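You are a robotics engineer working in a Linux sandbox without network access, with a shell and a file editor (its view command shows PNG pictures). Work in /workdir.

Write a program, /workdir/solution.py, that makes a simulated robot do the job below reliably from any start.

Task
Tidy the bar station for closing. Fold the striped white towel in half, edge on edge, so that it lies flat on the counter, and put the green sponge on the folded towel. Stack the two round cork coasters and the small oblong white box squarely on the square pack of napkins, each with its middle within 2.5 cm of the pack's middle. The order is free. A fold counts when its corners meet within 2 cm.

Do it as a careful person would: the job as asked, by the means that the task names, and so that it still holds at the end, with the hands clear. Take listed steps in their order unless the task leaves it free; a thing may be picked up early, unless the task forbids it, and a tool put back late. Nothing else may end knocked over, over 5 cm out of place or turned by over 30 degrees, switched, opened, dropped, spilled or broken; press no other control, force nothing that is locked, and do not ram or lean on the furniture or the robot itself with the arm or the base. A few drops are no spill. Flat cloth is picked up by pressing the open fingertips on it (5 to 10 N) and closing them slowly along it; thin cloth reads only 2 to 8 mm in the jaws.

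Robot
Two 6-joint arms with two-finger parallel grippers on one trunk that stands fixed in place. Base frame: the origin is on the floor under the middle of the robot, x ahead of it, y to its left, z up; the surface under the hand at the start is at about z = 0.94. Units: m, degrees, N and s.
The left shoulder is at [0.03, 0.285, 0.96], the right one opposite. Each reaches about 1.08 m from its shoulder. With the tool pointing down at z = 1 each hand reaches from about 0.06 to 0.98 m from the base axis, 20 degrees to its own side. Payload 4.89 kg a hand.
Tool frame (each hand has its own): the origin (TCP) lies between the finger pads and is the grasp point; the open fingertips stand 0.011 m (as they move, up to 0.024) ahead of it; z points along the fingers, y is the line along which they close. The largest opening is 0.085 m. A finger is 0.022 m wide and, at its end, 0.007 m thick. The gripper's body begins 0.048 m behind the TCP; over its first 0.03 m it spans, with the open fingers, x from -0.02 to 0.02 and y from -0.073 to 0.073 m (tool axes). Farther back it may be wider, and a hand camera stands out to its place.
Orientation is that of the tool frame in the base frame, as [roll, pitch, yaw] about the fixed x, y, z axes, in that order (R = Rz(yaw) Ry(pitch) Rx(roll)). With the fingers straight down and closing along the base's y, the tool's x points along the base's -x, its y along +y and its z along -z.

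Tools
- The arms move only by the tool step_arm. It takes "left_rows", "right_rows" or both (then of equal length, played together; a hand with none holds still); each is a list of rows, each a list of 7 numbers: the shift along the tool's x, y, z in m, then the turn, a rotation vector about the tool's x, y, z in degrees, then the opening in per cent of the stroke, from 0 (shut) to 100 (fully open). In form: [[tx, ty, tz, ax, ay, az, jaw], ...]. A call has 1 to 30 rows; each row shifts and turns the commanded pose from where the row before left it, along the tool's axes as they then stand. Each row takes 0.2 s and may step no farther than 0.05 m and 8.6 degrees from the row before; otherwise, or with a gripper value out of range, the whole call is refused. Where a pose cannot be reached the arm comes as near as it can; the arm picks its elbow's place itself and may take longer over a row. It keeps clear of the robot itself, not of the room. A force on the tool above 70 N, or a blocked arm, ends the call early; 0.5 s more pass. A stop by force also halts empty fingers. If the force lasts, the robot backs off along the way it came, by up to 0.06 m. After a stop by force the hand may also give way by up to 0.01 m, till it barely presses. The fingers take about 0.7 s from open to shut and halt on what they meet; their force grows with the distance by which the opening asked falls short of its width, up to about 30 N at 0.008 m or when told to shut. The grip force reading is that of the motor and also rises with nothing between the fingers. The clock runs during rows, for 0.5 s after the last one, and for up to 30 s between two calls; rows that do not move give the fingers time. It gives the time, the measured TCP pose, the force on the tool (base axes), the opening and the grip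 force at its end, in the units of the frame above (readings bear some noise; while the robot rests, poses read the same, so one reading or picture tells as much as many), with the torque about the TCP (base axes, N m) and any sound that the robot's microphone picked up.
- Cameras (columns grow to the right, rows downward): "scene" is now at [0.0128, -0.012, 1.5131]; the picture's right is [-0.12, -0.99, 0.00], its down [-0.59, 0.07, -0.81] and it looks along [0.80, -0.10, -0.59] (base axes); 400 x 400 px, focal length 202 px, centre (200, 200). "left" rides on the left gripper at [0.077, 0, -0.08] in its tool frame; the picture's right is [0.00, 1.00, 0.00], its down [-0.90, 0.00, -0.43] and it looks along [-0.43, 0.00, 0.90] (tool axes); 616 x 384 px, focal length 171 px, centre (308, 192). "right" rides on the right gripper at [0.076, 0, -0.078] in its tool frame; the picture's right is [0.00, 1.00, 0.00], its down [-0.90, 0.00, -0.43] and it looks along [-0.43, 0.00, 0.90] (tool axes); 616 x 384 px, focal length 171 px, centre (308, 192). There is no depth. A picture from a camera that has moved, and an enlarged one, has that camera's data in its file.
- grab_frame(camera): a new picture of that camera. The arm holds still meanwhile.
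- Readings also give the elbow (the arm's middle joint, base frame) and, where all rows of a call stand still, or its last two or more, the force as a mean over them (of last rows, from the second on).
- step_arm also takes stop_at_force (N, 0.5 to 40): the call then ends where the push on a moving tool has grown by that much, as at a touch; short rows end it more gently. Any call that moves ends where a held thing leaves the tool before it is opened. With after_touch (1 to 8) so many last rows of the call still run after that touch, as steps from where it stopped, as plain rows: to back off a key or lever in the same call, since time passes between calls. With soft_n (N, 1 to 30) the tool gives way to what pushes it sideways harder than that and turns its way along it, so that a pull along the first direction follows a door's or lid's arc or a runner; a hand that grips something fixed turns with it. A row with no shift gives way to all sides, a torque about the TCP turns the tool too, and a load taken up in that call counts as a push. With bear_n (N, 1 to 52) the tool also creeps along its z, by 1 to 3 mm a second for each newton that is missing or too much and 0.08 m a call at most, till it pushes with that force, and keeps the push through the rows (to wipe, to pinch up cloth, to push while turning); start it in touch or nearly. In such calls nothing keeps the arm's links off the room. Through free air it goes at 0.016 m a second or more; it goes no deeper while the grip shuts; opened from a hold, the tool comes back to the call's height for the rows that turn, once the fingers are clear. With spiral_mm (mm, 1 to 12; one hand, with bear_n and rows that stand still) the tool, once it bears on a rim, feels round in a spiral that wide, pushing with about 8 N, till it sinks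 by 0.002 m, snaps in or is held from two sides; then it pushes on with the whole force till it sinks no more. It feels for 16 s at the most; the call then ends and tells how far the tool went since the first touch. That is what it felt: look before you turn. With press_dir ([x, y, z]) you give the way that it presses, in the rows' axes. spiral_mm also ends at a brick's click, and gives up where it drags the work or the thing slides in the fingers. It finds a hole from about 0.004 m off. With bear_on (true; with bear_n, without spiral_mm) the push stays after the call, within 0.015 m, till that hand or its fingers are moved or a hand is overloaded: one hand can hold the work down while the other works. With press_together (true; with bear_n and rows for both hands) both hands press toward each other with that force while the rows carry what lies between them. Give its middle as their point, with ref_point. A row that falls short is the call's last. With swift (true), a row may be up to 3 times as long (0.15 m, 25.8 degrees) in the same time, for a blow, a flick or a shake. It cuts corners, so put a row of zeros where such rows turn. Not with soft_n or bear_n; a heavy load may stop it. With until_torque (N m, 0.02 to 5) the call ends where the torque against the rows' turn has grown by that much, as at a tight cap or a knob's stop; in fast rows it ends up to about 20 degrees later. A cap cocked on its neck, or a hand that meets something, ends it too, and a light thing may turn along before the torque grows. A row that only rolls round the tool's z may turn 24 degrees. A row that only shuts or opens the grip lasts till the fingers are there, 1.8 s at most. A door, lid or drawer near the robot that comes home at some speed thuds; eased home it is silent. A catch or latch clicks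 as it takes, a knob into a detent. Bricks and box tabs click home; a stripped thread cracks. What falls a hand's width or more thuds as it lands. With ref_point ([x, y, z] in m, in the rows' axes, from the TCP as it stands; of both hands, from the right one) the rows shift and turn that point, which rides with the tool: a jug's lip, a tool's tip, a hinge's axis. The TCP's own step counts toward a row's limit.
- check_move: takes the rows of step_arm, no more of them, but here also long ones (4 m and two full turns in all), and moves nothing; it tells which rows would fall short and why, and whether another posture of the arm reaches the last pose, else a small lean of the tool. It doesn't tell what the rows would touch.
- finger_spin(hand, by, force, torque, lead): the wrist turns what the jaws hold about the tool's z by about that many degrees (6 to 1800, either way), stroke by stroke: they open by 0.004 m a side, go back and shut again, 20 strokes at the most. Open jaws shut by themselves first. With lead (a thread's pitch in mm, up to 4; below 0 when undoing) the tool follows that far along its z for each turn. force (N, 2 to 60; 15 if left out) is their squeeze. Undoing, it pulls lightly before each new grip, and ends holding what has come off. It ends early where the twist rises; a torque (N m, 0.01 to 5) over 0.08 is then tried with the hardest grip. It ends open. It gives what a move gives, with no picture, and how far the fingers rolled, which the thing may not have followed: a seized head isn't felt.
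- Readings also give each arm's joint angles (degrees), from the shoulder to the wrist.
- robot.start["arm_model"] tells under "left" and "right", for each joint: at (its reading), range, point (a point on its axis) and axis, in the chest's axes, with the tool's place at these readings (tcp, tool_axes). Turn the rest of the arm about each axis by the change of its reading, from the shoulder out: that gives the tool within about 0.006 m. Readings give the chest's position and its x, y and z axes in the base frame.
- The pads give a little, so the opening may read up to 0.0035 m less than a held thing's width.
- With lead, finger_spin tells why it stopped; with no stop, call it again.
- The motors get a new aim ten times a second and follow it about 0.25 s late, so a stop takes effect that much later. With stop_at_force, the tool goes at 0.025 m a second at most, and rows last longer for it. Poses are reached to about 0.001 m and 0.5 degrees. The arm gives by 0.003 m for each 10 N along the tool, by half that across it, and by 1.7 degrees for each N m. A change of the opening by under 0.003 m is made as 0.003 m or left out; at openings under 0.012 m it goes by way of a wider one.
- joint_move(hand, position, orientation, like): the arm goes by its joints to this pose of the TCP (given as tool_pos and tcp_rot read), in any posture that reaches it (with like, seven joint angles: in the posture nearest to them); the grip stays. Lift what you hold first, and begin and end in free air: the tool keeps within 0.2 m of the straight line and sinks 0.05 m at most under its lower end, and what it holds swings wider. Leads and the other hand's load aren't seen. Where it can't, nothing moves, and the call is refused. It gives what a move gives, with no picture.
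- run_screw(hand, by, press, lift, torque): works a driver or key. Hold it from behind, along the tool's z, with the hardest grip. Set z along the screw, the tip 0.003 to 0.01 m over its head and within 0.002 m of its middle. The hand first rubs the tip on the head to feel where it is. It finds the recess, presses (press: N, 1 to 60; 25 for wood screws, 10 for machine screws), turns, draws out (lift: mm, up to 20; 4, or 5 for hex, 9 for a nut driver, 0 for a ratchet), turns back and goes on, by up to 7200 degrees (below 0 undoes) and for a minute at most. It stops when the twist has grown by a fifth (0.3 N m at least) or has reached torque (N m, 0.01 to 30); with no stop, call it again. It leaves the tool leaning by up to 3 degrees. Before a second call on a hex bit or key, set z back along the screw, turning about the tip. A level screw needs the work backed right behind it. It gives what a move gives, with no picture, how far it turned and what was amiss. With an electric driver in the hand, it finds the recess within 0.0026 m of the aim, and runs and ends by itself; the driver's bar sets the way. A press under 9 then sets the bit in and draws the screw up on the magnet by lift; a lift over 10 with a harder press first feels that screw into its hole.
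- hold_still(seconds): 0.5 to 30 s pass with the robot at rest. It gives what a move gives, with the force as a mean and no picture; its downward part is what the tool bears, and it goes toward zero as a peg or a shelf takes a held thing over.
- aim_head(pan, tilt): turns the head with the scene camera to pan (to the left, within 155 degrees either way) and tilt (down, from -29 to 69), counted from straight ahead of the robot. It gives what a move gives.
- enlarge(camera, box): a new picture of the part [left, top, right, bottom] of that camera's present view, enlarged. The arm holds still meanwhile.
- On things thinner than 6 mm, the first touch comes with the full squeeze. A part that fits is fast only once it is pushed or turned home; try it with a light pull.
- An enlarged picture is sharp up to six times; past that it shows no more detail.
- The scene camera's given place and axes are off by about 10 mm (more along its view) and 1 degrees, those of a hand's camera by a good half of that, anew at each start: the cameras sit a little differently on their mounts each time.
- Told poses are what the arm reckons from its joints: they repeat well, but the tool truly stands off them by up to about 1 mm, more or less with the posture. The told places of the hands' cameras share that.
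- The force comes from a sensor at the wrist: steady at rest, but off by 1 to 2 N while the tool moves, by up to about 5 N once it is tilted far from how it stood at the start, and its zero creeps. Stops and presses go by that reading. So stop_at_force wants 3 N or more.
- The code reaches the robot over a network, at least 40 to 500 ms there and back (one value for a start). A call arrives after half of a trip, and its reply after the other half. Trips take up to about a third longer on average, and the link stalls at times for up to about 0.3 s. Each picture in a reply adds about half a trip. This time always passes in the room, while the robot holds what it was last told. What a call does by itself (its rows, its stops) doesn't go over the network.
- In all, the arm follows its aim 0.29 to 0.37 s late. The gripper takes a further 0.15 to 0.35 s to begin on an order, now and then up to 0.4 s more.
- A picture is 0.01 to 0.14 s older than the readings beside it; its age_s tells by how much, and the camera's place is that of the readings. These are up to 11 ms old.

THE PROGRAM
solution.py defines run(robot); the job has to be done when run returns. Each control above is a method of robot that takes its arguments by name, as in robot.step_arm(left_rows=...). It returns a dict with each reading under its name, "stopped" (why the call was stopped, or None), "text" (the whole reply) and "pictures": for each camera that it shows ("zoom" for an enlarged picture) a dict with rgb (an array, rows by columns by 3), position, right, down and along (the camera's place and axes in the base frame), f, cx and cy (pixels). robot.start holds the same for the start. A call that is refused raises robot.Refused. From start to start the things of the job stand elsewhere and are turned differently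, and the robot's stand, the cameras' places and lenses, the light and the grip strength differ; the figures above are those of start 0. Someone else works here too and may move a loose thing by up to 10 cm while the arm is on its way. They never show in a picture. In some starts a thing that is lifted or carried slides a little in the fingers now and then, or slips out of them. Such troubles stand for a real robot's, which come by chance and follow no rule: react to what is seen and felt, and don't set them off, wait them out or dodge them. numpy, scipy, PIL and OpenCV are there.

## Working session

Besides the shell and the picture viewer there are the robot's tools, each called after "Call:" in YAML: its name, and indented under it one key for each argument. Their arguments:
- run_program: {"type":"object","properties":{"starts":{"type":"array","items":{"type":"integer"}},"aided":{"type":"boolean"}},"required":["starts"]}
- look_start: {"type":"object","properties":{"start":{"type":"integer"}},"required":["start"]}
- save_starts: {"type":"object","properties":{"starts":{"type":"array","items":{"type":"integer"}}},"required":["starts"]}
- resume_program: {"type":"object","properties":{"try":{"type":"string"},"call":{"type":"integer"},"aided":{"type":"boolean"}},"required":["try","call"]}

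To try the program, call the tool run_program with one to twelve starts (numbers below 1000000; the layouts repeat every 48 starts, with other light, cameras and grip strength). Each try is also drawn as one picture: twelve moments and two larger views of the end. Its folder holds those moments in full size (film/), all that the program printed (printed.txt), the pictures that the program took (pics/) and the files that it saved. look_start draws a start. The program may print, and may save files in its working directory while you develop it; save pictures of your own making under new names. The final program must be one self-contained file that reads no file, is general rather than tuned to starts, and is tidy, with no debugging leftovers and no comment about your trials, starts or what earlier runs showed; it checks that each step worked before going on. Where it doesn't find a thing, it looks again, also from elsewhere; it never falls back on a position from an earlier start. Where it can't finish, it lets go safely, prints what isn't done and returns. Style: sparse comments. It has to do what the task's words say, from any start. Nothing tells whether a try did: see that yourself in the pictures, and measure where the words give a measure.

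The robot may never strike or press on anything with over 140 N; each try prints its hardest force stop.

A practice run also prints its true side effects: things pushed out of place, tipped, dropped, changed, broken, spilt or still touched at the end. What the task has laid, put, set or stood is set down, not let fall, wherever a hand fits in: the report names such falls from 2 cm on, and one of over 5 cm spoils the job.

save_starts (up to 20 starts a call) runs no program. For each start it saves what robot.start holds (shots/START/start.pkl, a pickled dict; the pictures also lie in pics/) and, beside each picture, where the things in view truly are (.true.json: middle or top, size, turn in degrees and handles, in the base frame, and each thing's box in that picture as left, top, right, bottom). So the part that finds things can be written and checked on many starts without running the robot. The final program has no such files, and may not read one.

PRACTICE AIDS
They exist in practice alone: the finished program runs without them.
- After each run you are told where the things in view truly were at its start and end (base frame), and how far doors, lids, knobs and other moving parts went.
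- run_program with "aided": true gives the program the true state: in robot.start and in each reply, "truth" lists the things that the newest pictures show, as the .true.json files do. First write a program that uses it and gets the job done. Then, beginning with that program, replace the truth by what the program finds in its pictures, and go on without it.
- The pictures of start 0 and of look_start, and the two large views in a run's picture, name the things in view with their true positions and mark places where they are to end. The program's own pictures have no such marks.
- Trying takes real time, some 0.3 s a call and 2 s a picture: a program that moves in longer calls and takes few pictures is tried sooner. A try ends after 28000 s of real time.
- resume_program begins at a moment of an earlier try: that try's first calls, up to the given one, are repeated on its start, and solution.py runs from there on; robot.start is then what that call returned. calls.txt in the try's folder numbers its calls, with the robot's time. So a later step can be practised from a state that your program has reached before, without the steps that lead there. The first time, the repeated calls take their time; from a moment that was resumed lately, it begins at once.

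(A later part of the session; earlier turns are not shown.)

Call:
run_program:
  starts: [1,2,3,4,5,6,7,8,9,11,12,13]
  aided: true

```text
start 1: the program ran to its end; ended at 34 s after 16 calls; force stops 0; side effects: none; picture: runs/023_start1/film.png
truly, at the start (base frame, m): bar towel middle [0.594, 0.232, 0.941], its own corners [[0.739, 0.074, 0.941], [0.742, 0.375, 0.941], [0.458, 0.383, 0.941], [0.456, 0.082, 0.943]], 100% lying open; mixing counter top [0.81, -0.6, 0.94], turned 90.0 degrees; coaster middle [0.489, -0.07, 0.943], turned 16.0 degrees; napkin pack middle [0.867, -0.147, 0.96], turned 131.0 degrees; coaster middle [0.568, -0.216, 0.943], turned -56.0 degrees; cocktail pick box middle [0.833, 0.128, 0.955], turned 90.0 degrees; sponge middle [0.952, 0.298, 0.956]; rinser plate middle [0.745, -0.288, 0.963], slid to -0.0 (shut 0.0, open 0.006)
truly, at the end (base frame, m): bar towel middle [0.554, 0.23, 0.942], its own corners [[0.634, 0.073, 0.941], [0.637, 0.375, 0.941], [0.614, 0.378, 0.941], [0.606, 0.077, 0.941]], 54% lying open; coaster middle [0.489, -0.07, 0.943], turned 16.0 degrees; napkin pack middle [0.867, -0.147, 0.96], turned 131.0 degrees; coaster middle [0.568, -0.216, 0.943], turned -56.0 degrees; cocktail pick box middle [0.833, 0.128, 0.955], turned 90.0 degrees; sponge middle [0.952, 0.298, 0.956]
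truly, parts that move: rinser plate slides from 0 (shut) to 6 (open) mm: -0 at the start, -0 to -0 on the way, -0 at the end
jaw 24 0.7 -0.0080 hang w [0.002, 0.002] L: long +0.6 lat -0.4 z -1.5 = 1.7 | R: long +1.2 lat -0.6 z -2.0 = 2.4
END top 0.957 L: long +2.3 lat -0.3 z +0.0 = 2.3 | R: long +2.8 lat -0.4 z +0.0 = 2.8

start 2: the program ran to its end; ended at 32 s after 16 calls; force stops 0; side effects: none; picture: runs/023_start2/film.png
truly, at the start (base frame, m): bar towel middle [0.544, 0.232, 0.941], its own corners [[0.689, 0.074, 0.941], [0.692, 0.375, 0.941], [0.408, 0.383, 0.941], [0.406, 0.082, 0.943]], 100% lying open; coaster middle [0.462, 0.007, 0.943], turned 69.0 degrees; napkin pack middle [0.92, 0.036, 0.96], turned 97.0 degrees; coaster middle [0.531, -0.155, 0.943], turned 85.0 degrees; cocktail pick box middle [0.807, 0.155, 0.955], turned 90.0 degrees; sponge middle [0.949, 0.305, 0.956]
truly, at the end (base frame, m): bar towel middle [0.51, 0.226, 0.943], its own corners [[0.57, 0.06, 0.941], [0.596, 0.359, 0.941], [0.541, 0.379, 0.941], [0.521, 0.083, 0.941]], 50% lying open; coaster middle [0.462, 0.007, 0.943], turned 69.0 degrees; napkin pack middle [0.92, 0.036, 0.96], turned 97.0 degrees; coaster middle [0.531, -0.155, 0.943], turned 85.0 degrees; cocktail pick box middle [0.807, 0.155, 0.955], turned 90.0 degrees; sponge middle [0.949, 0.305, 0.956]
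truly, parts that move: rinser plate slides from 0 (shut) to 6 (open) mm: -0 at the start, -0 to -0 on the way, -0 at the end
jaw 24 0.7 -0.0050 hang w [0.0015, 0.0008] L: long +3.3 lat -2.0 z -1.5 = 4.2 | R: long +0.5 lat -2.1 z +0.5 = 2.2
END top 0.961 L: long +5.5 lat -1.9 z +0.0 = 5.9 | R: long +4.9 lat -2.2 z +0.0 = 5.4

start 3: the program ran to its end; ended at 31 s after 16 calls; force stops 0; side effects: none; picture: runs/023_start3/film.png
truly, at the start (base frame, m): bar towel middle [0.544, 0.132, 0.941], its own corners [[0.69, -0.026, 0.941], [0.692, 0.275, 0.941], [0.408, 0.283, 0.941], [0.406, -0.018, 0.943]], 100% lying open; coaster middle [0.594, -0.196, 0.943], turned -92.0 degrees; napkin pack middle [0.731, -0.099, 0.96], turned 138.0 degrees; coaster middle [0.542, -0.389, 0.943], turned 117.0 degrees; cocktail pick box middle [1.012, -0.031, 0.955], turned 90.0 degrees; sponge middle [0.78, 0.108, 0.956]; rinser plate middle [0.695, -0.388, 0.963], slid to -0.0 (shut 0.0, open 0.006); ice block middle [0.64, -0.608, 1.01], turned 85.0 degrees
truly, at the end (base frame, m): bar towel middle [0.514, 0.133, 0.942], its own corners [[0.577, -0.032, 0.941], [0.592, 0.27, 0.941], [0.571, 0.292, 0.941], [0.588, -0.009, 0.941]], 55% lying open; coaster middle [0.594, -0.196, 0.943], turned -92.0 degrees; napkin pack middle [0.731, -0.099, 0.96], turned 138.0 degrees; coaster middle [0.542, -0.389, 0.943], turned 117.0 degrees; cocktail pick box middle [1.012, -0.031, 0.955], turned 90.0 degrees; sponge middle [0.78, 0.108, 0.956]
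truly, parts that move: rinser plate slides from 0 (shut) to 6 (open) mm: -0 at the start, -0 to -0 on the way, -0 at the end
jaw 24 0.7 0.0040 hang w [0.0017, 0.0017] L: long +0.4 lat -2.3 z -0.4 = 2.4 | R: long +2.1 lat -2.8 z +1.2 = 3.7
END top 0.956 L: long +2.1 lat -2.2 z +0.0 = 3.0 | R: long -1.1 lat -2.3 z +0.0 = 2.5

start 4: the program ran to its end; ended at 45 s after 16 calls; force stops 0; side effects: none; picture: runs/023_start4/film.png
truly, at the start (base frame, m): bar towel middle [0.544, 0.181, 0.941], its own corners [[0.69, 0.023, 0.941], [0.692, 0.325, 0.941], [0.408, 0.333, 0.941], [0.406, 0.032, 0.943]], 100% lying open; coaster middle [0.576, -0.159, 0.943], turned 167.0 degrees; napkin pack middle [0.906, -0.043, 0.96], turned 166.0 degrees; coaster middle [0.527, -0.321, 0.943], turned -154.0 degrees; cocktail pick box middle [0.782, 0.014, 0.955], turned 90.0 degrees; sponge middle [0.89, 0.263, 0.956]; rinser plate middle [0.695, -0.338, 0.963], slid to -0.0 (shut 0.0, open 0.006); ice block middle [0.64, -0.558, 1.01], turned 85.0 degrees; small shaker tin middle [0.775, -0.575, 1.183], turned 90.0 degrees
truly, at the end (base frame, m): bar towel middle [0.518, 0.181, 0.943], its own corners [[0.578, 0.025, 0.943], [0.579, 0.326, 0.953], [0.571, 0.327, 0.941], [0.591, 0.029, 0.941]], 51% lying open; coaster middle [0.576, -0.159, 0.943], turned 167.0 degrees; napkin pack middle [0.906, -0.043, 0.96], turned 166.0 degrees; coaster middle [0.527, -0.321, 0.943], turned -154.0 degrees; cocktail pick box middle [0.782, 0.014, 0.955], turned 90.0 degrees; sponge middle [0.89, 0.263, 0.956]
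truly, parts that move: rinser plate slides from 0 (shut) to 6 (open) mm: -0 at the start, -0 to -0 on the way, -0 at the end
jaw 24 0.7 0.0070 hang w [0.0014, 0.0014] L: long +1.1 lat -0.4 z +2.3 = 2.6 | R: long +1.3 lat -0.6 z +1.6 = 2.1
END top 0.957 L: long +0.8 lat -0.1 z +1.2 = 1.4 | R: long -1.3 lat -0.4 z +0.2 = 1.4

start 5: the program ran to its end; ended at 44 s after 16 calls; force stops 0; side effects: none; picture: runs/023_start5/film.png
truly, at the start (base frame, m): bar towel middle [0.544, 0.231, 0.941], its own corners [[0.69, 0.073, 0.941], [0.692, 0.375, 0.941], [0.408, 0.383, 0.941], [0.406, 0.082, 0.943]], 100% lying open; mixing counter top [0.76, -0.6, 0.94], turned 90.0 degrees; coaster middle [0.442, -0.037, 0.943], turned 159.0 degrees; napkin pack middle [0.738, -0.127, 0.96], turned -166.0 degrees; coaster middle [0.542, -0.199, 0.943], turned 67.0 degrees; cocktail pick box middle [1.021, -0.06, 0.955], turned 90.0 degrees; sponge middle [0.99, 0.157, 0.956]; rinser plate middle [0.695, -0.288, 0.963], slid to -0.0 (shut 0.0, open 0.006); ice block middle [0.64, -0.508, 1.01], turned 85.0 degrees; small shaker tin middle [0.775, -0.525, 1.183], turned 90.0 degrees
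truly, at the end (base frame, m): bar towel middle [0.497, 0.231, 0.942], its own corners [[0.575, 0.069, 0.941], [0.584, 0.371, 0.941], [0.548, 0.385, 0.941], [0.552, 0.084, 0.941]], 55% lying open; coaster middle [0.442, -0.037, 0.943], turned 159.0 degrees; napkin pack middle [0.738, -0.127, 0.96], turned -166.0 degrees; coaster middle [0.542, -0.199, 0.943], turned 67.0 degrees; cocktail pick box middle [1.021, -0.06, 0.955], turned 90.0 degrees; sponge middle [0.99, 0.157, 0.956]
truly, parts that move: rinser plate slides from 0 (shut) to 6 (open) mm: -0 at the start, -0 to -0 on the way, -0 at the end
jaw 42 0.7 -0.0080 hang w [0.0019, 0.0019] L: long +3.2 lat -1.1 z -2.3 = 4.1 | R: long +0.5 lat -1.4 z -1.2 = 1.9
END top 0.963 L: long +3.6 lat -1.3 z +0.0 = 3.9 | R: long +2.3 lat -1.5 z +0.0 = 2.7

start 6: the program ran to its end; ended at 38 s after 16 calls; force stops 0; side effects: none; picture: runs/023_start6/film.png
truly, at the start (base frame, m): bar towel middle [0.594, 0.231, 0.941], its own corners [[0.74, 0.073, 0.941], [0.742, 0.375, 0.941], [0.458, 0.383, 0.941], [0.456, 0.082, 0.943]], 100% lying open; coaster middle [0.506, -0.147, 0.943], turned 108.0 degrees; napkin pack middle [0.864, 0.106, 0.96], turned -106.0 degrees; coaster middle [0.598, -0.309, 0.943], turned 142.0 degrees; cocktail pick box middle [0.975, 0.006, 0.955], turned 90.0 degrees; sponge middle [0.933, 0.3, 0.956]; rinser plate middle [0.745, -0.288, 0.963], slid to -0.0 (shut 0.0, open 0.006); ice block middle [0.69, -0.508, 1.01], turned 85.0 degrees; cutting board middle [0.629, -0.584, 0.96], turned 92.0 degrees; small shaker tin middle [0.825, -0.525, 1.183], turned 90.0 degrees
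truly, at the end (base frame, m): bar towel middle [0.556, 0.232, 0.942], its own corners [[0.629, 0.075, 0.941], [0.635, 0.376, 0.942], [0.625, 0.379, 0.941], [0.612, 0.078, 0.941]], 53% lying open; coaster middle [0.506, -0.147, 0.943], turned 108.0 degrees; napkin pack middle [0.864, 0.106, 0.96], turned -106.0 degrees; coaster middle [0.598, -0.309, 0.943], turned 142.0 degrees; cocktail pick box middle [0.975, 0.006, 0.955], turned 90.0 degrees; sponge middle [0.933, 0.3, 0.956]
truly, parts that move: rinser plate slides from 0 (shut) to 6 (open) mm: -0 at the start, -0 to -0 on the way, -0 at the end
jaw 42 0.7 -0.0050 hang w [0.0071, 0.0075] L: long +0.9 lat -0.3 z -0.4 = 1.0 | R: long +2.0 lat -0.7 z -1.4 = 2.5
END top 0.95 L: long +1.0 lat -0.3 z +0.1 = 1.0 | R: long +1.7 lat -0.3 z +0.0 = 1.7

start 7: the program ran to its end; ended at 43 s after 16 calls; force stops 0; side effects: none; picture: runs/023_start7/film.png
truly, at the start (base frame, m): bar towel middle [0.544, 0.181, 0.941], its own corners [[0.69, 0.023, 0.941], [0.692, 0.325, 0.941], [0.408, 0.333, 0.941], [0.406, 0.032, 0.943]], 100% lying open; coaster middle [0.451, -0.095, 0.943], turned -73.0 degrees; napkin pack middle [0.605, -0.051, 0.96], turned 14.0 degrees; coaster middle [0.493, -0.275, 0.943], turned 129.0 degrees; cocktail pick box middle [0.921, -0.164, 0.955], turned 90.0 degrees; sponge middle [1.0, 0.097, 0.956]; rinser plate middle [0.695, -0.338, 0.963], slid to -0.0 (shut 0.0, open 0.006); ice block middle [0.64, -0.558, 1.01], turned 85.0 degrees; small shaker tin middle [0.775, -0.575, 1.183], turned 90.0 degrees
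truly, at the end (base frame, m): bar towel middle [0.515, 0.182, 0.942], its own corners [[0.579, 0.025, 0.943], [0.584, 0.327, 0.943], [0.593, 0.33, 0.941], [0.582, 0.028, 0.941]], 54% lying open; coaster middle [0.451, -0.095, 0.943], turned -73.0 degrees; napkin pack middle [0.605, -0.051, 0.96], turned 14.0 degrees; coaster middle [0.493, -0.275, 0.943], turned 129.0 degrees; cocktail pick box middle [0.921, -0.164, 0.955], turned 90.0 degrees; sponge middle [1.0, 0.097, 0.956]
truly, parts that move: rinser plate slides from 0 (shut) to 6 (open) mm: -0 at the start, -0 to -0 on the way, -0 at the end
jaw 42 0.7 0.0040 hang w [0.0073, 0.0077] L: long +0.6 lat -0.2 z +1.4 = 1.5 | R: long +0.9 lat -0.4 z +0.6 = 1.2
END top 0.957 L: long -0.9 lat -0.3 z +0.2 = 1.0 | R: long -0.3 lat -0.3 z +0.2 = 0.5

start 8: the program ran to its end; ended at 42 s after 16 calls; force stops 0; side effects: none; picture: runs/023_start8/film.png
truly, at the start (base frame, m): bar towel middle [0.544, 0.231, 0.941], its own corners [[0.69, 0.073, 0.941], [0.692, 0.375, 0.941], [0.408, 0.383, 0.941], [0.406, 0.082, 0.943]], 100% lying open; mixing counter top [0.76, -0.6, 0.94], turned 90.0 degrees; coaster middle [0.451, -0.182, 0.943], turned 4.0 degrees; napkin pack middle [0.513, -0.023, 0.96], turned 25.0 degrees; coaster middle [0.505, -0.319, 0.943], turned -36.0 degrees; cocktail pick box middle [0.937, 0.033, 0.955], turned 90.0 degrees; sponge middle [0.865, 0.231, 0.956]; rinser plate middle [0.695, -0.288, 0.963], slid to -0.0 (shut 0.0, open 0.006); ice block middle [0.64, -0.508, 1.01], turned 85.0 degrees; small shaker tin middle [0.775, -0.525, 1.183], turned 90.0 degrees; shaker tin middle [0.775, -0.525, 1.05], turned 90.0 degrees
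truly, at the end (base frame, m): bar towel middle [0.514, 0.232, 0.942], its own corners [[0.575, 0.076, 0.943], [0.576, 0.378, 0.943], [0.594, 0.379, 0.941], [0.584, 0.078, 0.941]], 55% lying open; coaster middle [0.451, -0.182, 0.943], turned 4.0 degrees; napkin pack middle [0.513, -0.023, 0.96], turned 25.0 degrees; coaster middle [0.505, -0.319, 0.943], turned -36.0 degrees; cocktail pick box middle [0.937, 0.033, 0.955], turned 90.0 degrees; sponge middle [0.865, 0.231, 0.956]
truly, parts that move: rinser plate slides from 0 (shut) to 6 (open) mm: -0 at the start, -0 to -0 on the way, -0 at the end
jaw 42 0.7 0.0070 hang w [0.0024, 0.0032] L: long +0.2 lat -0.3 z +2.1 = 2.1 | R: long +1.9 lat -0.6 z +1.1 = 2.3
END top 0.949 L: long -1.8 lat -0.1 z +0.2 = 1.8 | R: long -0.9 lat -0.2 z +0.2 = 0.9

start 9: the program crashed; ended at 18 s after 7 calls; force stops 0; side effects: bar towel is still touched; picture: runs/023_start9/film.png
truly, at the start (base frame, m): bar towel middle [0.544, 0.231, 0.941], its own corners [[0.69, 0.073, 0.941], [0.692, 0.375, 0.941], [0.408, 0.383, 0.941], [0.406, 0.082, 0.943]], 100% lying open; coaster middle [0.462, -0.138, 0.943], turned -49.0 degrees; napkin pack middle [0.655, -0.015, 0.96], turned 163.0 degrees; coaster middle [0.437, -0.311, 0.943], turned 161.0 degrees; cocktail pick box middle [1.014, 0.13, 0.955], turned 90.0 degrees; sponge middle [0.878, 0.259, 0.956]; rinser plate middle [0.695, -0.288, 0.963], slid to -0.0 (shut 0.0, open 0.006); ice block middle [0.64, -0.508, 1.01], turned 85.0 degrees; small shaker tin middle [0.775, -0.525, 1.183], turned 90.0 degrees; shaker tin middle [0.775, -0.525, 1.05], turned 90.0 degrees; cutting board middle [0.579, -0.584, 0.96], turned 92.0 degrees
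truly, at the end (base frame, m): bar towel middle [0.544, 0.236, 0.942], its own corners [[0.686, 0.077, 0.941], [0.681, 0.38, 0.941], [0.417, 0.392, 0.941], [0.405, 0.09, 0.943]], 99% lying open; coaster middle [0.462, -0.138, 0.943], turned -49.0 degrees; napkin pack middle [0.655, -0.015, 0.96], turned 163.0 degrees; coaster middle [0.437, -0.311, 0.943], turned 161.0 degrees; cocktail pick box middle [1.014, 0.13, 0.955], turned 90.0 degrees; sponge middle [0.878, 0.259, 0.956]; rinser plate middle [0.695, -0.288, 0.963], slid to -0.0 (shut 0.0, open 0.006)
truly, parts that move: rinser plate slides from 0 (shut) to 6 (open) mm: -0 at the start, -0 to -0 on the way, -0 at the end
Traceback (most recent call last):
  File "solution.py", line 1382, in run
    rig.travel(backed(hold, HOVER)); job.pinch(hold)
                                     ~~~~~~~~~^^^^^^
  File "solution.py", line 1101, in pinch
    rig.move(rig.within(backed(rig.now(), 0.025)), step=0.008)
    ~~~~~~~~^^^^^^^^^^^^^^^^^^^^^^^^^^^^^^^^^^^^^^^^^^^^^^^^^^
  File "solution.py", line 873, in move
    self.follow(self.path(*holds, step=step, least=least), **options)
    ~~~~~~~~~~~^^^^^^^^^^^^^^^^^^^^^^^^^^^^^^^^^^^^^^^^^^^^^^^^^^^^^^
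  File "solution.py", line 870, in follow
    raise Trouble(f"a move fell short: {stopped or 'the pose was not reached'}")
<run_path>.Trouble: a move fell short: stopped in row 4 (right hand): the held thing left the tool; the commanded pose is now the measured one

start 11: the program crashed; ended at 18 s after 7 calls; force stops 0; side effects: bar towel is still touched; picture: runs/023_start11/film.png
truly, at the start (base frame, m): bar towel middle [0.594, 0.231, 0.941], its own corners [[0.74, 0.073, 0.941], [0.742, 0.375, 0.941], [0.458, 0.383, 0.941], [0.456, 0.082, 0.943]], 100% lying open; mixing counter top [0.81, -0.6, 0.94], turned 90.0 degrees; coaster middle [0.571, -0.101, 0.943], turned -53.0 degrees; napkin pack middle [0.706, -0.007, 0.96], turned -169.0 degrees; coaster middle [0.53, -0.259, 0.943], turned 136.0 degrees; cocktail pick box middle [1.053, 0.183, 0.955], turned 90.0 degrees; sponge middle [0.857, 0.233, 0.956]; rinser plate middle [0.745, -0.288, 0.963], slid to -0.0 (shut 0.0, open 0.006); ice block middle [0.69, -0.508, 1.01], turned 85.0 degrees
truly, at the end (base frame, m): bar towel middle [0.593, 0.235, 0.944], its own corners [[0.719, 0.074, 0.941], [0.734, 0.374, 0.941], [0.472, 0.392, 0.941], [0.458, 0.091, 0.943]], 94% lying open; mixing counter top [0.81, -0.6, 0.94], turned 90.0 degrees; coaster middle [0.571, -0.101, 0.943], turned -53.0 degrees; napkin pack middle [0.706, -0.007, 0.96], turned -169.0 degrees; coaster middle [0.53, -0.259, 0.943], turned 136.0 degrees; cocktail pick box middle [1.053, 0.183, 0.955], turned 90.0 degrees; sponge middle [0.857, 0.233, 0.956]; rinser plate middle [0.745, -0.288, 0.963], slid to -0.0 (shut 0.0, open 0.006)
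truly, parts that move: rinser plate slides from 0 (shut) to 6 (open) mm: -0 at the start, -0 to -0 on the way, -0 at the end
Traceback (most recent call last):
  File "solution.py", line 1382, in run
    rig.travel(backed(hold, HOVER)); job.pinch(hold)
                                     ~~~~~~~~~^^^^^^
  File "solution.py", line 1101, in pinch
    rig.move(rig.within(backed(rig.now(), 0.025)), step=0.008)
    ~~~~~~~~^^^^^^^^^^^^^^^^^^^^^^^^^^^^^^^^^^^^^^^^^^^^^^^^^^
  File "solution.py", line 873, in move
    self.follow(self.path(*holds, step=step, least=least), **options)
    ~~~~~~~~~~~^^^^^^^^^^^^^^^^^^^^^^^^^^^^^^^^^^^^^^^^^^^^^^^^^^^^^^
  File "solution.py", line 870, in follow
    raise Trouble(f"a move fell short: {stopped or 'the pose was not reached'}")
<run_path>.Trouble: a move fell short: stopped in row 5 (right hand): the held thing left the tool; the commanded pose is now the measured one

start 12: the program ran to its end; ended at 47 s after 16 calls; force stops 0; side effects: none; picture: runs/023_start12/film.png
truly, at the start (base frame, m): bar towel middle [0.544, 0.281, 0.941], its own corners [[0.69, 0.123, 0.941], [0.692, 0.425, 0.941], [0.408, 0.433, 0.941], [0.406, 0.132, 0.943]], 100% lying open; coaster middle [0.553, -0.047, 0.943], turned 4.0 degrees; napkin pack middle [0.825, -0.102, 0.96], turned 29.0 degrees; coaster middle [0.456, -0.201, 0.943], turned 144.0 degrees; cocktail pick box middle [0.833, 0.063, 0.955], turned 90.0 degrees; sponge middle [0.993, 0.404, 0.956]; rinser plate middle [0.695, -0.238, 0.963], slid to -0.0 (shut 0.0, open 0.006); ice block middle [0.64, -0.458, 1.01], turned 85.0 degrees
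truly, at the end (base frame, m): bar towel middle [0.499, 0.283, 0.942], its own corners [[0.575, 0.125, 0.941], [0.581, 0.426, 0.941], [0.562, 0.431, 0.941], [0.553, 0.13, 0.941]], 53% lying open; coaster middle [0.553, -0.047, 0.943], turned 4.0 degrees; napkin pack middle [0.825, -0.102, 0.96], turned 29.0 degrees; coaster middle [0.456, -0.201, 0.943], turned 144.0 degrees; cocktail pick box middle [0.833, 0.063, 0.955], turned 90.0 degrees; sponge middle [0.993, 0.404, 0.956]
truly, parts that move: rinser plate slides from 0 (shut) to 6 (open) mm: -0 at the start, -0 to -0 on the way, -0 at the end
jaw 47 0.7 -0.0065 hang w [0.002, 0.0029] L: long +0.8 lat -0.5 z -1.4 = 1.7 | R: long +0.9 lat -0.6 z -1.8 = 2.1
END top 0.95 L: long +1.9 lat -0.5 z +0.0 = 2.0 | R: long +2.2 lat -0.5 z +0.0 = 2.3

start 13: the program ran to its end; ended at 40 s after 16 calls; force stops 0; side effects: none; picture: runs/023_start13/film.png
truly, at the start (base frame, m): bar towel middle [0.594, 0.281, 0.941], its own corners [[0.74, 0.123, 0.941], [0.742, 0.425, 0.941], [0.458, 0.433, 0.941], [0.456, 0.132, 0.943]], 100% lying open; mixing counter top [0.81, -0.55, 0.94], turned 90.0 degrees; coaster middle [0.636, -0.051, 0.943], turned 82.0 degrees; napkin pack middle [0.914, -0.029, 0.96], turned -19.0 degrees; coaster middle [0.553, -0.256, 0.943], turned 136.0 degrees; cocktail pick box middle [0.838, 0.093, 0.955], turned 90.0 degrees; sponge middle [0.898, 0.292, 0.956]; rinser plate middle [0.745, -0.238, 0.963], slid to -0.0 (shut 0.0, open 0.006); ice block middle [0.69, -0.458, 1.01], turned 85.0 degrees; small shaker tin middle [0.825, -0.475, 1.183], turned 90.0 degrees
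truly, at the end (base frame, m): bar towel middle [0.56, 0.282, 0.942], its own corners [[0.619, 0.126, 0.943], [0.624, 0.428, 0.943], [0.643, 0.428, 0.941], [0.628, 0.127, 0.941]], 55% lying open; coaster middle [0.636, -0.051, 0.943], turned 82.0 degrees; napkin pack middle [0.914, -0.029, 0.96], turned -19.0 degrees; coaster middle [0.553, -0.256, 0.943], turned 136.0 degrees; cocktail pick box middle [0.838, 0.093, 0.955], turned 90.0 degrees; sponge middle [0.898, 0.292, 0.956]
truly, parts that move: rinser plate slides from 0 (shut) to 6 (open) mm: -0 at the start, -0 to -0 on the way, -0 at the end
jaw 47 0.7 0.0055 hang w [0.002, 0.0023] L: long +0.8 lat -0.3 z +2.2 = 2.4 | R: long +1.7 lat -0.5 z +1.1 = 2.1
END top 0.95 L: long -1.9 lat -0.0 z +0.2 = 1.9 | R: long -0.9 lat -0.1 z +0.2 = 0.9
```

```bash
cd /workdir/dev; ls; cat build.sh; wc -l p*.py; cat p1_core.py
```

```text
base.py
build.sh
cal0.pkl
cal10.pkl
cal16.pkl
cal23.pkl
cal25.pkl
cal3.pkl
cal30.pkl
cal33.pkl
cal36.pkl
cal46.pkl
cal5.pkl
cal8.pkl
dbg.py
e1.py
e2.py
e3.py
e4.py
e5.py
e6.py
kin.py
lib.py
mont.py
old
others.py
others2.py
p1_core.py
p1_old.txt
p2_old.txt
p2_vision.py
p3_plan.py
p4_rig.py
p5_job.py
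t1.py
t10.py
t11.py
t12.py
t13.py
t14.py
t2.py
t3.py
t4.py
t5.py
t6.py
t7.py
t8.py
t9.py
truth.py
x1.py
x2.py
x3.py
x4.py
x5.py
x_base.py
#!/bin/bash
cd /workdir/dev; cat p1_core.py p2_vision.py p3_plan.py p4_rig.py p5_job.py "$@" > ../solution.py; python3 -m py_compile ../solution.py && wc -l ../solution.py
  218 p1_core.py
  268 p2_vision.py
  302 p3_plan.py
  133 p4_rig.py
  395 p5_job.py
 1316 total
"""Close the bar station: fold the towel, put the sponge on it, stack coasters and box on the napkins."""
import heapq
import itertools
from contextlib import suppress
from dataclasses import dataclass, replace

import cv2
import numpy as np
from scipy import ndimage, optimize
from scipy.spatial.transform import Rotation

HANDS = ("left", "right")
SIDE = {"left": 1, "right": -1}
OTHER = {"left": "right", "right": "left"}
UP = np.array([0.0, 0.0, 1.0])
COUNTER = 0.94
STROKE = 0.085
SIZE = {"coaster": (0.1, 0.1, 0.006), "pack": (0.085, 0.085, 0.04), "box": (0.1, 0.06, 0.03), "sponge": (0.09, 0.06, 0.031)}


class Trouble(Exception):
    """A step did not go as planned."""


# ---------------------------------------------------------------- geometry

def norm(v):
    return float(np.sqrt(np.dot(v, v)))


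def unit(v):
    return np.asarray(v, float) / max(norm(v), 1e-9)


def heading(deg):
    return np.array([np.cos(np.radians(deg)), np.sin(np.radians(deg))])


def bearing(v):
    return float(np.degrees(np.arctan2(v[1], v[0])))


def wrap(deg, period=360):
    return (deg + period / 2) % period - period / 2


def at(xy, z=0.0):
    return np.array([xy[0], xy[1], z], float)


def spin(deg):
    c, s = heading(deg)
    return np.array([[c, -s], [s, c]])


def rotation(vector_deg):
    return cv2.Rodrigues(np.radians(np.asarray(vector_deg, float)))[0]


def rotation_vector(R):
    return Rotation.from_matrix(R).as_rotvec(degrees=True)


def attitude(yaw, lean=(0.0, 0.0)):
    """Fingers down with the camera behind the bearing `yaw`, then the tips leant along the vector `lean`."""
    c, s = heading(yaw)
    return rotation([lean[1], -lean[0], 0]) @ np.array([[-c, -s, 0], [-s, c, 0], [0, 0, -1]])


def yaw_and_lean(R):
    lean = unit(R[:2, 2]) * np.degrees(np.arccos(np.clip(-R[2, 2], -1, 1)))
    return bearing(rotation([-lean[1], lean[0], 0]) @ -R[:, 0]), lean


def tip_length(jaw):
    return float(np.interp(jaw, [0, 25, 50, 75, 100], [0.0237, 0.0242, 0.0221, 0.0182, 0.011]))


def cuboid(xs, ys, zs):
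    return np.array(list(itertools.product(xs, ys, zs)))


def finger_edges(jaw, depths=(0,)):
    """Points on the fingers' edges in the tool frame, at these depths behind the tips."""
    half, tip = STROKE * jaw / 200, tip_length(jaw)
    return np.array([(x, side * y, tip - d) for d in depths for x in (-0.011, 0.011) for side in (-1, 1)
                     for y in (half, half + 0.005 + 0.1 * d)])


def gripper_parts(jaw):
    """Convex parts of the gripper in its tool frame, each given by its corners."""
    half, tip = STROKE * jaw / 200, tip_length(jaw)
    parts = [cuboid((-0.03, 0.03), (-0.04, 0.04), (-0.056, -0.075))]
    for s in (-1, 1):
        knuckle = cuboid((-0.016, 0.016), (s * half, s * (half + 0.025)), (tip - 0.045,))
        parts.append(np.vstack([cuboid((-0.011, 0.011), (s * half, s * (half + 0.007)), (tip,)), knuckle]))
        parts.append(np.vstack([knuckle, cuboid((-0.02, 0.02), (s * 0.01, s * (0.063 + half / 4)), (-0.06, -0.078))]))
    return parts


@dataclass
class Pose:
    p: np.ndarray
    R: np.ndarray
    jaw: float = 100.0

    def shifted(self, shift):
        return replace(self, p=self.p + shift)

    def back(self, distance):
        return self.shifted(-distance * self.R[:, 2])

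    def place(self, local):
        return self.p + local @ self.R.T

    @property
    def lowest(self):
        return self.place(finger_edges(self.jaw))[:, 2].min()


@dataclass
class Thing:
    kind: str
    xy: np.ndarray
    yaw: float = 0.0
    foot: float = COUNTER
    size: tuple = None

    def __post_init__(self):
        self.size = self.size or SIZE[self.kind]
        self.top = self.foot + self.size[2]
        self.half = np.array(self.size[:2]) / 2
        self.radius = self.half[0] if self.kind == "coaster" else norm(self.half)

    def outside(self, points):
        """Distance of points from the footprint, below zero within it."""
        local = (np.asarray(points)[..., :2] - self.xy) @ spin(self.yaw)
        if self.kind == "coaster":
            return np.linalg.norm(local, axis=-1) - self.radius
        over = np.abs(local) - self.half
        return np.linalg.norm(np.maximum(over, 0), axis=-1) + np.minimum(over.max(axis=-1), 0)

    def outline(self, count=12):
        """Points along the edge and their outward normals."""
        if self.kind == "coaster":
            normals = heading(np.arange(4 * count) * 90 / count).T
            return self.xy + normals * self.radius, normals
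        normals = np.repeat([(1.0, 0), (0, 1), (-1, 0), (0, -1)], count, axis=0)
        points = self.half * (normals + np.abs(normals[:, ::-1]) * np.tile(np.linspace(-0.85, 0.85, count), 4)[:, None])
        return self.xy + points @ spin(self.yaw).T, normals @ spin(self.yaw).T


def carried(hold, thing, goal):
    """The poses that the hands of a hold take when they have brought the thing to the goal."""
    turn = rotation(UP * (goal.yaw - thing.yaw))
    return {hand: Pose(at(goal.xy, goal.foot) + turn @ (pose.p - at(thing.xy, thing.foot)), turn @ pose.R, pose.jaw)
            for hand, pose in hold.items()}


def borne(hold, thing, now):
    """Where the thing is when the hands that took it in `hold` stand as in `now`."""
    turn = bearing(sum(now[hand].R @ hold[hand].R[0] for hand in hold))
    before, after = (np.mean([pose.p for pose in poses.values()], axis=0) for poses in (hold, now))
    place = after + rotation(UP * turn) @ (at(thing.xy, thing.foot) - before)
    return replace(thing, xy=place[:2], yaw=thing.yaw + turn, foot=place[2])


def shifted(hold, shift):
    return {hand: pose.shifted(shift) for hand, pose in hold.items()}


def backed(hold, distance):
    """The hold drawn back along its mean tool axis."""
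    return shifted(hold, -distance * unit(sum(pose.R[:, 2] for pose in hold.values())))


def with_jaw(hold, jaw):
    return {hand: replace(pose, jaw=jaw) for hand, pose in hold.items()}


class Arm:
    """Closed-form model of one arm with its elbow up."""

    def __init__(self, start, hand):
        model = start["arm_model"][hand]
        points, axes = np.array(model["point"]), np.array(model["axis"])
        self.side = SIDE[hand]
        self.base = points[0] + start["chest position"]
        self.upper, self.fore = (norm(np.cross(points[b] - points[a], axes[1])) for a, b in ((1, 3), (3, 4)))
        self.offset = abs((points[6] - points[0]) @ axes[1])
        self.neck = abs((points[6] - points[5]) @ axes[5])
        self.tool = abs((model["tcp"] - points[5]) @ axes[6])

    def solve(self, pose):
        """Reach to spare, angle of the last joint, and the chain of links from the gripper to the elbow."""
        R = pose.R
        wrist = pose.p - self.tool * R[:, 2]
        d = wrist - self.base
        azimuth = np.arctan2(d[1], d[0]) + self.side * np.arcsin(min(1, self.offset / norm(d[:2])))
        out = np.array([np.cos(azimuth), np.sin(azimuth), 0])
        neck = unit(out * -R[2, 2] + UP * (R[:, 2] @ out))
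        second = wrist - self.neck * neck
        first = second + self.side * self.offset * np.array([-out[1], out[0], 0])
        u, v = (first - self.base) @ out, first[2] - self.base[2]
        span = np.hypot(u, v)
        rise = np.arctan2(v, u) + np.arccos(min(1, (self.upper ** 2 + span ** 2 - self.fore ** 2) / (2 * self.upper * span)))
        elbow = self.base + self.upper * (np.cos(rise) * out + np.sin(rise) * UP)
        roll = np.degrees(np.arctan2(-R[:, 1] @ neck, -R[:, 0] @ neck))
        return self.upper + self.fore - span, roll, (pose.p - 0.09 * R[:, 2], wrist, second, first, elbow)

    def spheres(self, pose):
        """Centres and radii of balls that cover the camera and the arm from the gripper's body to the elbow."""
        chain = self.solve(pose)[2]
        centres = [a + (b - a) * k / n for a, b, n in zip(chain, chain[1:], (5, 2, 3, 8)) for k in range(n)]
        return np.array([pose.place(np.array([0.075, 0, -0.09]))] + centres), np.repeat([0.028, 0.042, 0.05, 0.055], [1, 5, 2, 11])

    def outward(self, xy):
        return unit(np.asarray(xy)[:2] - self.base[:2])
```

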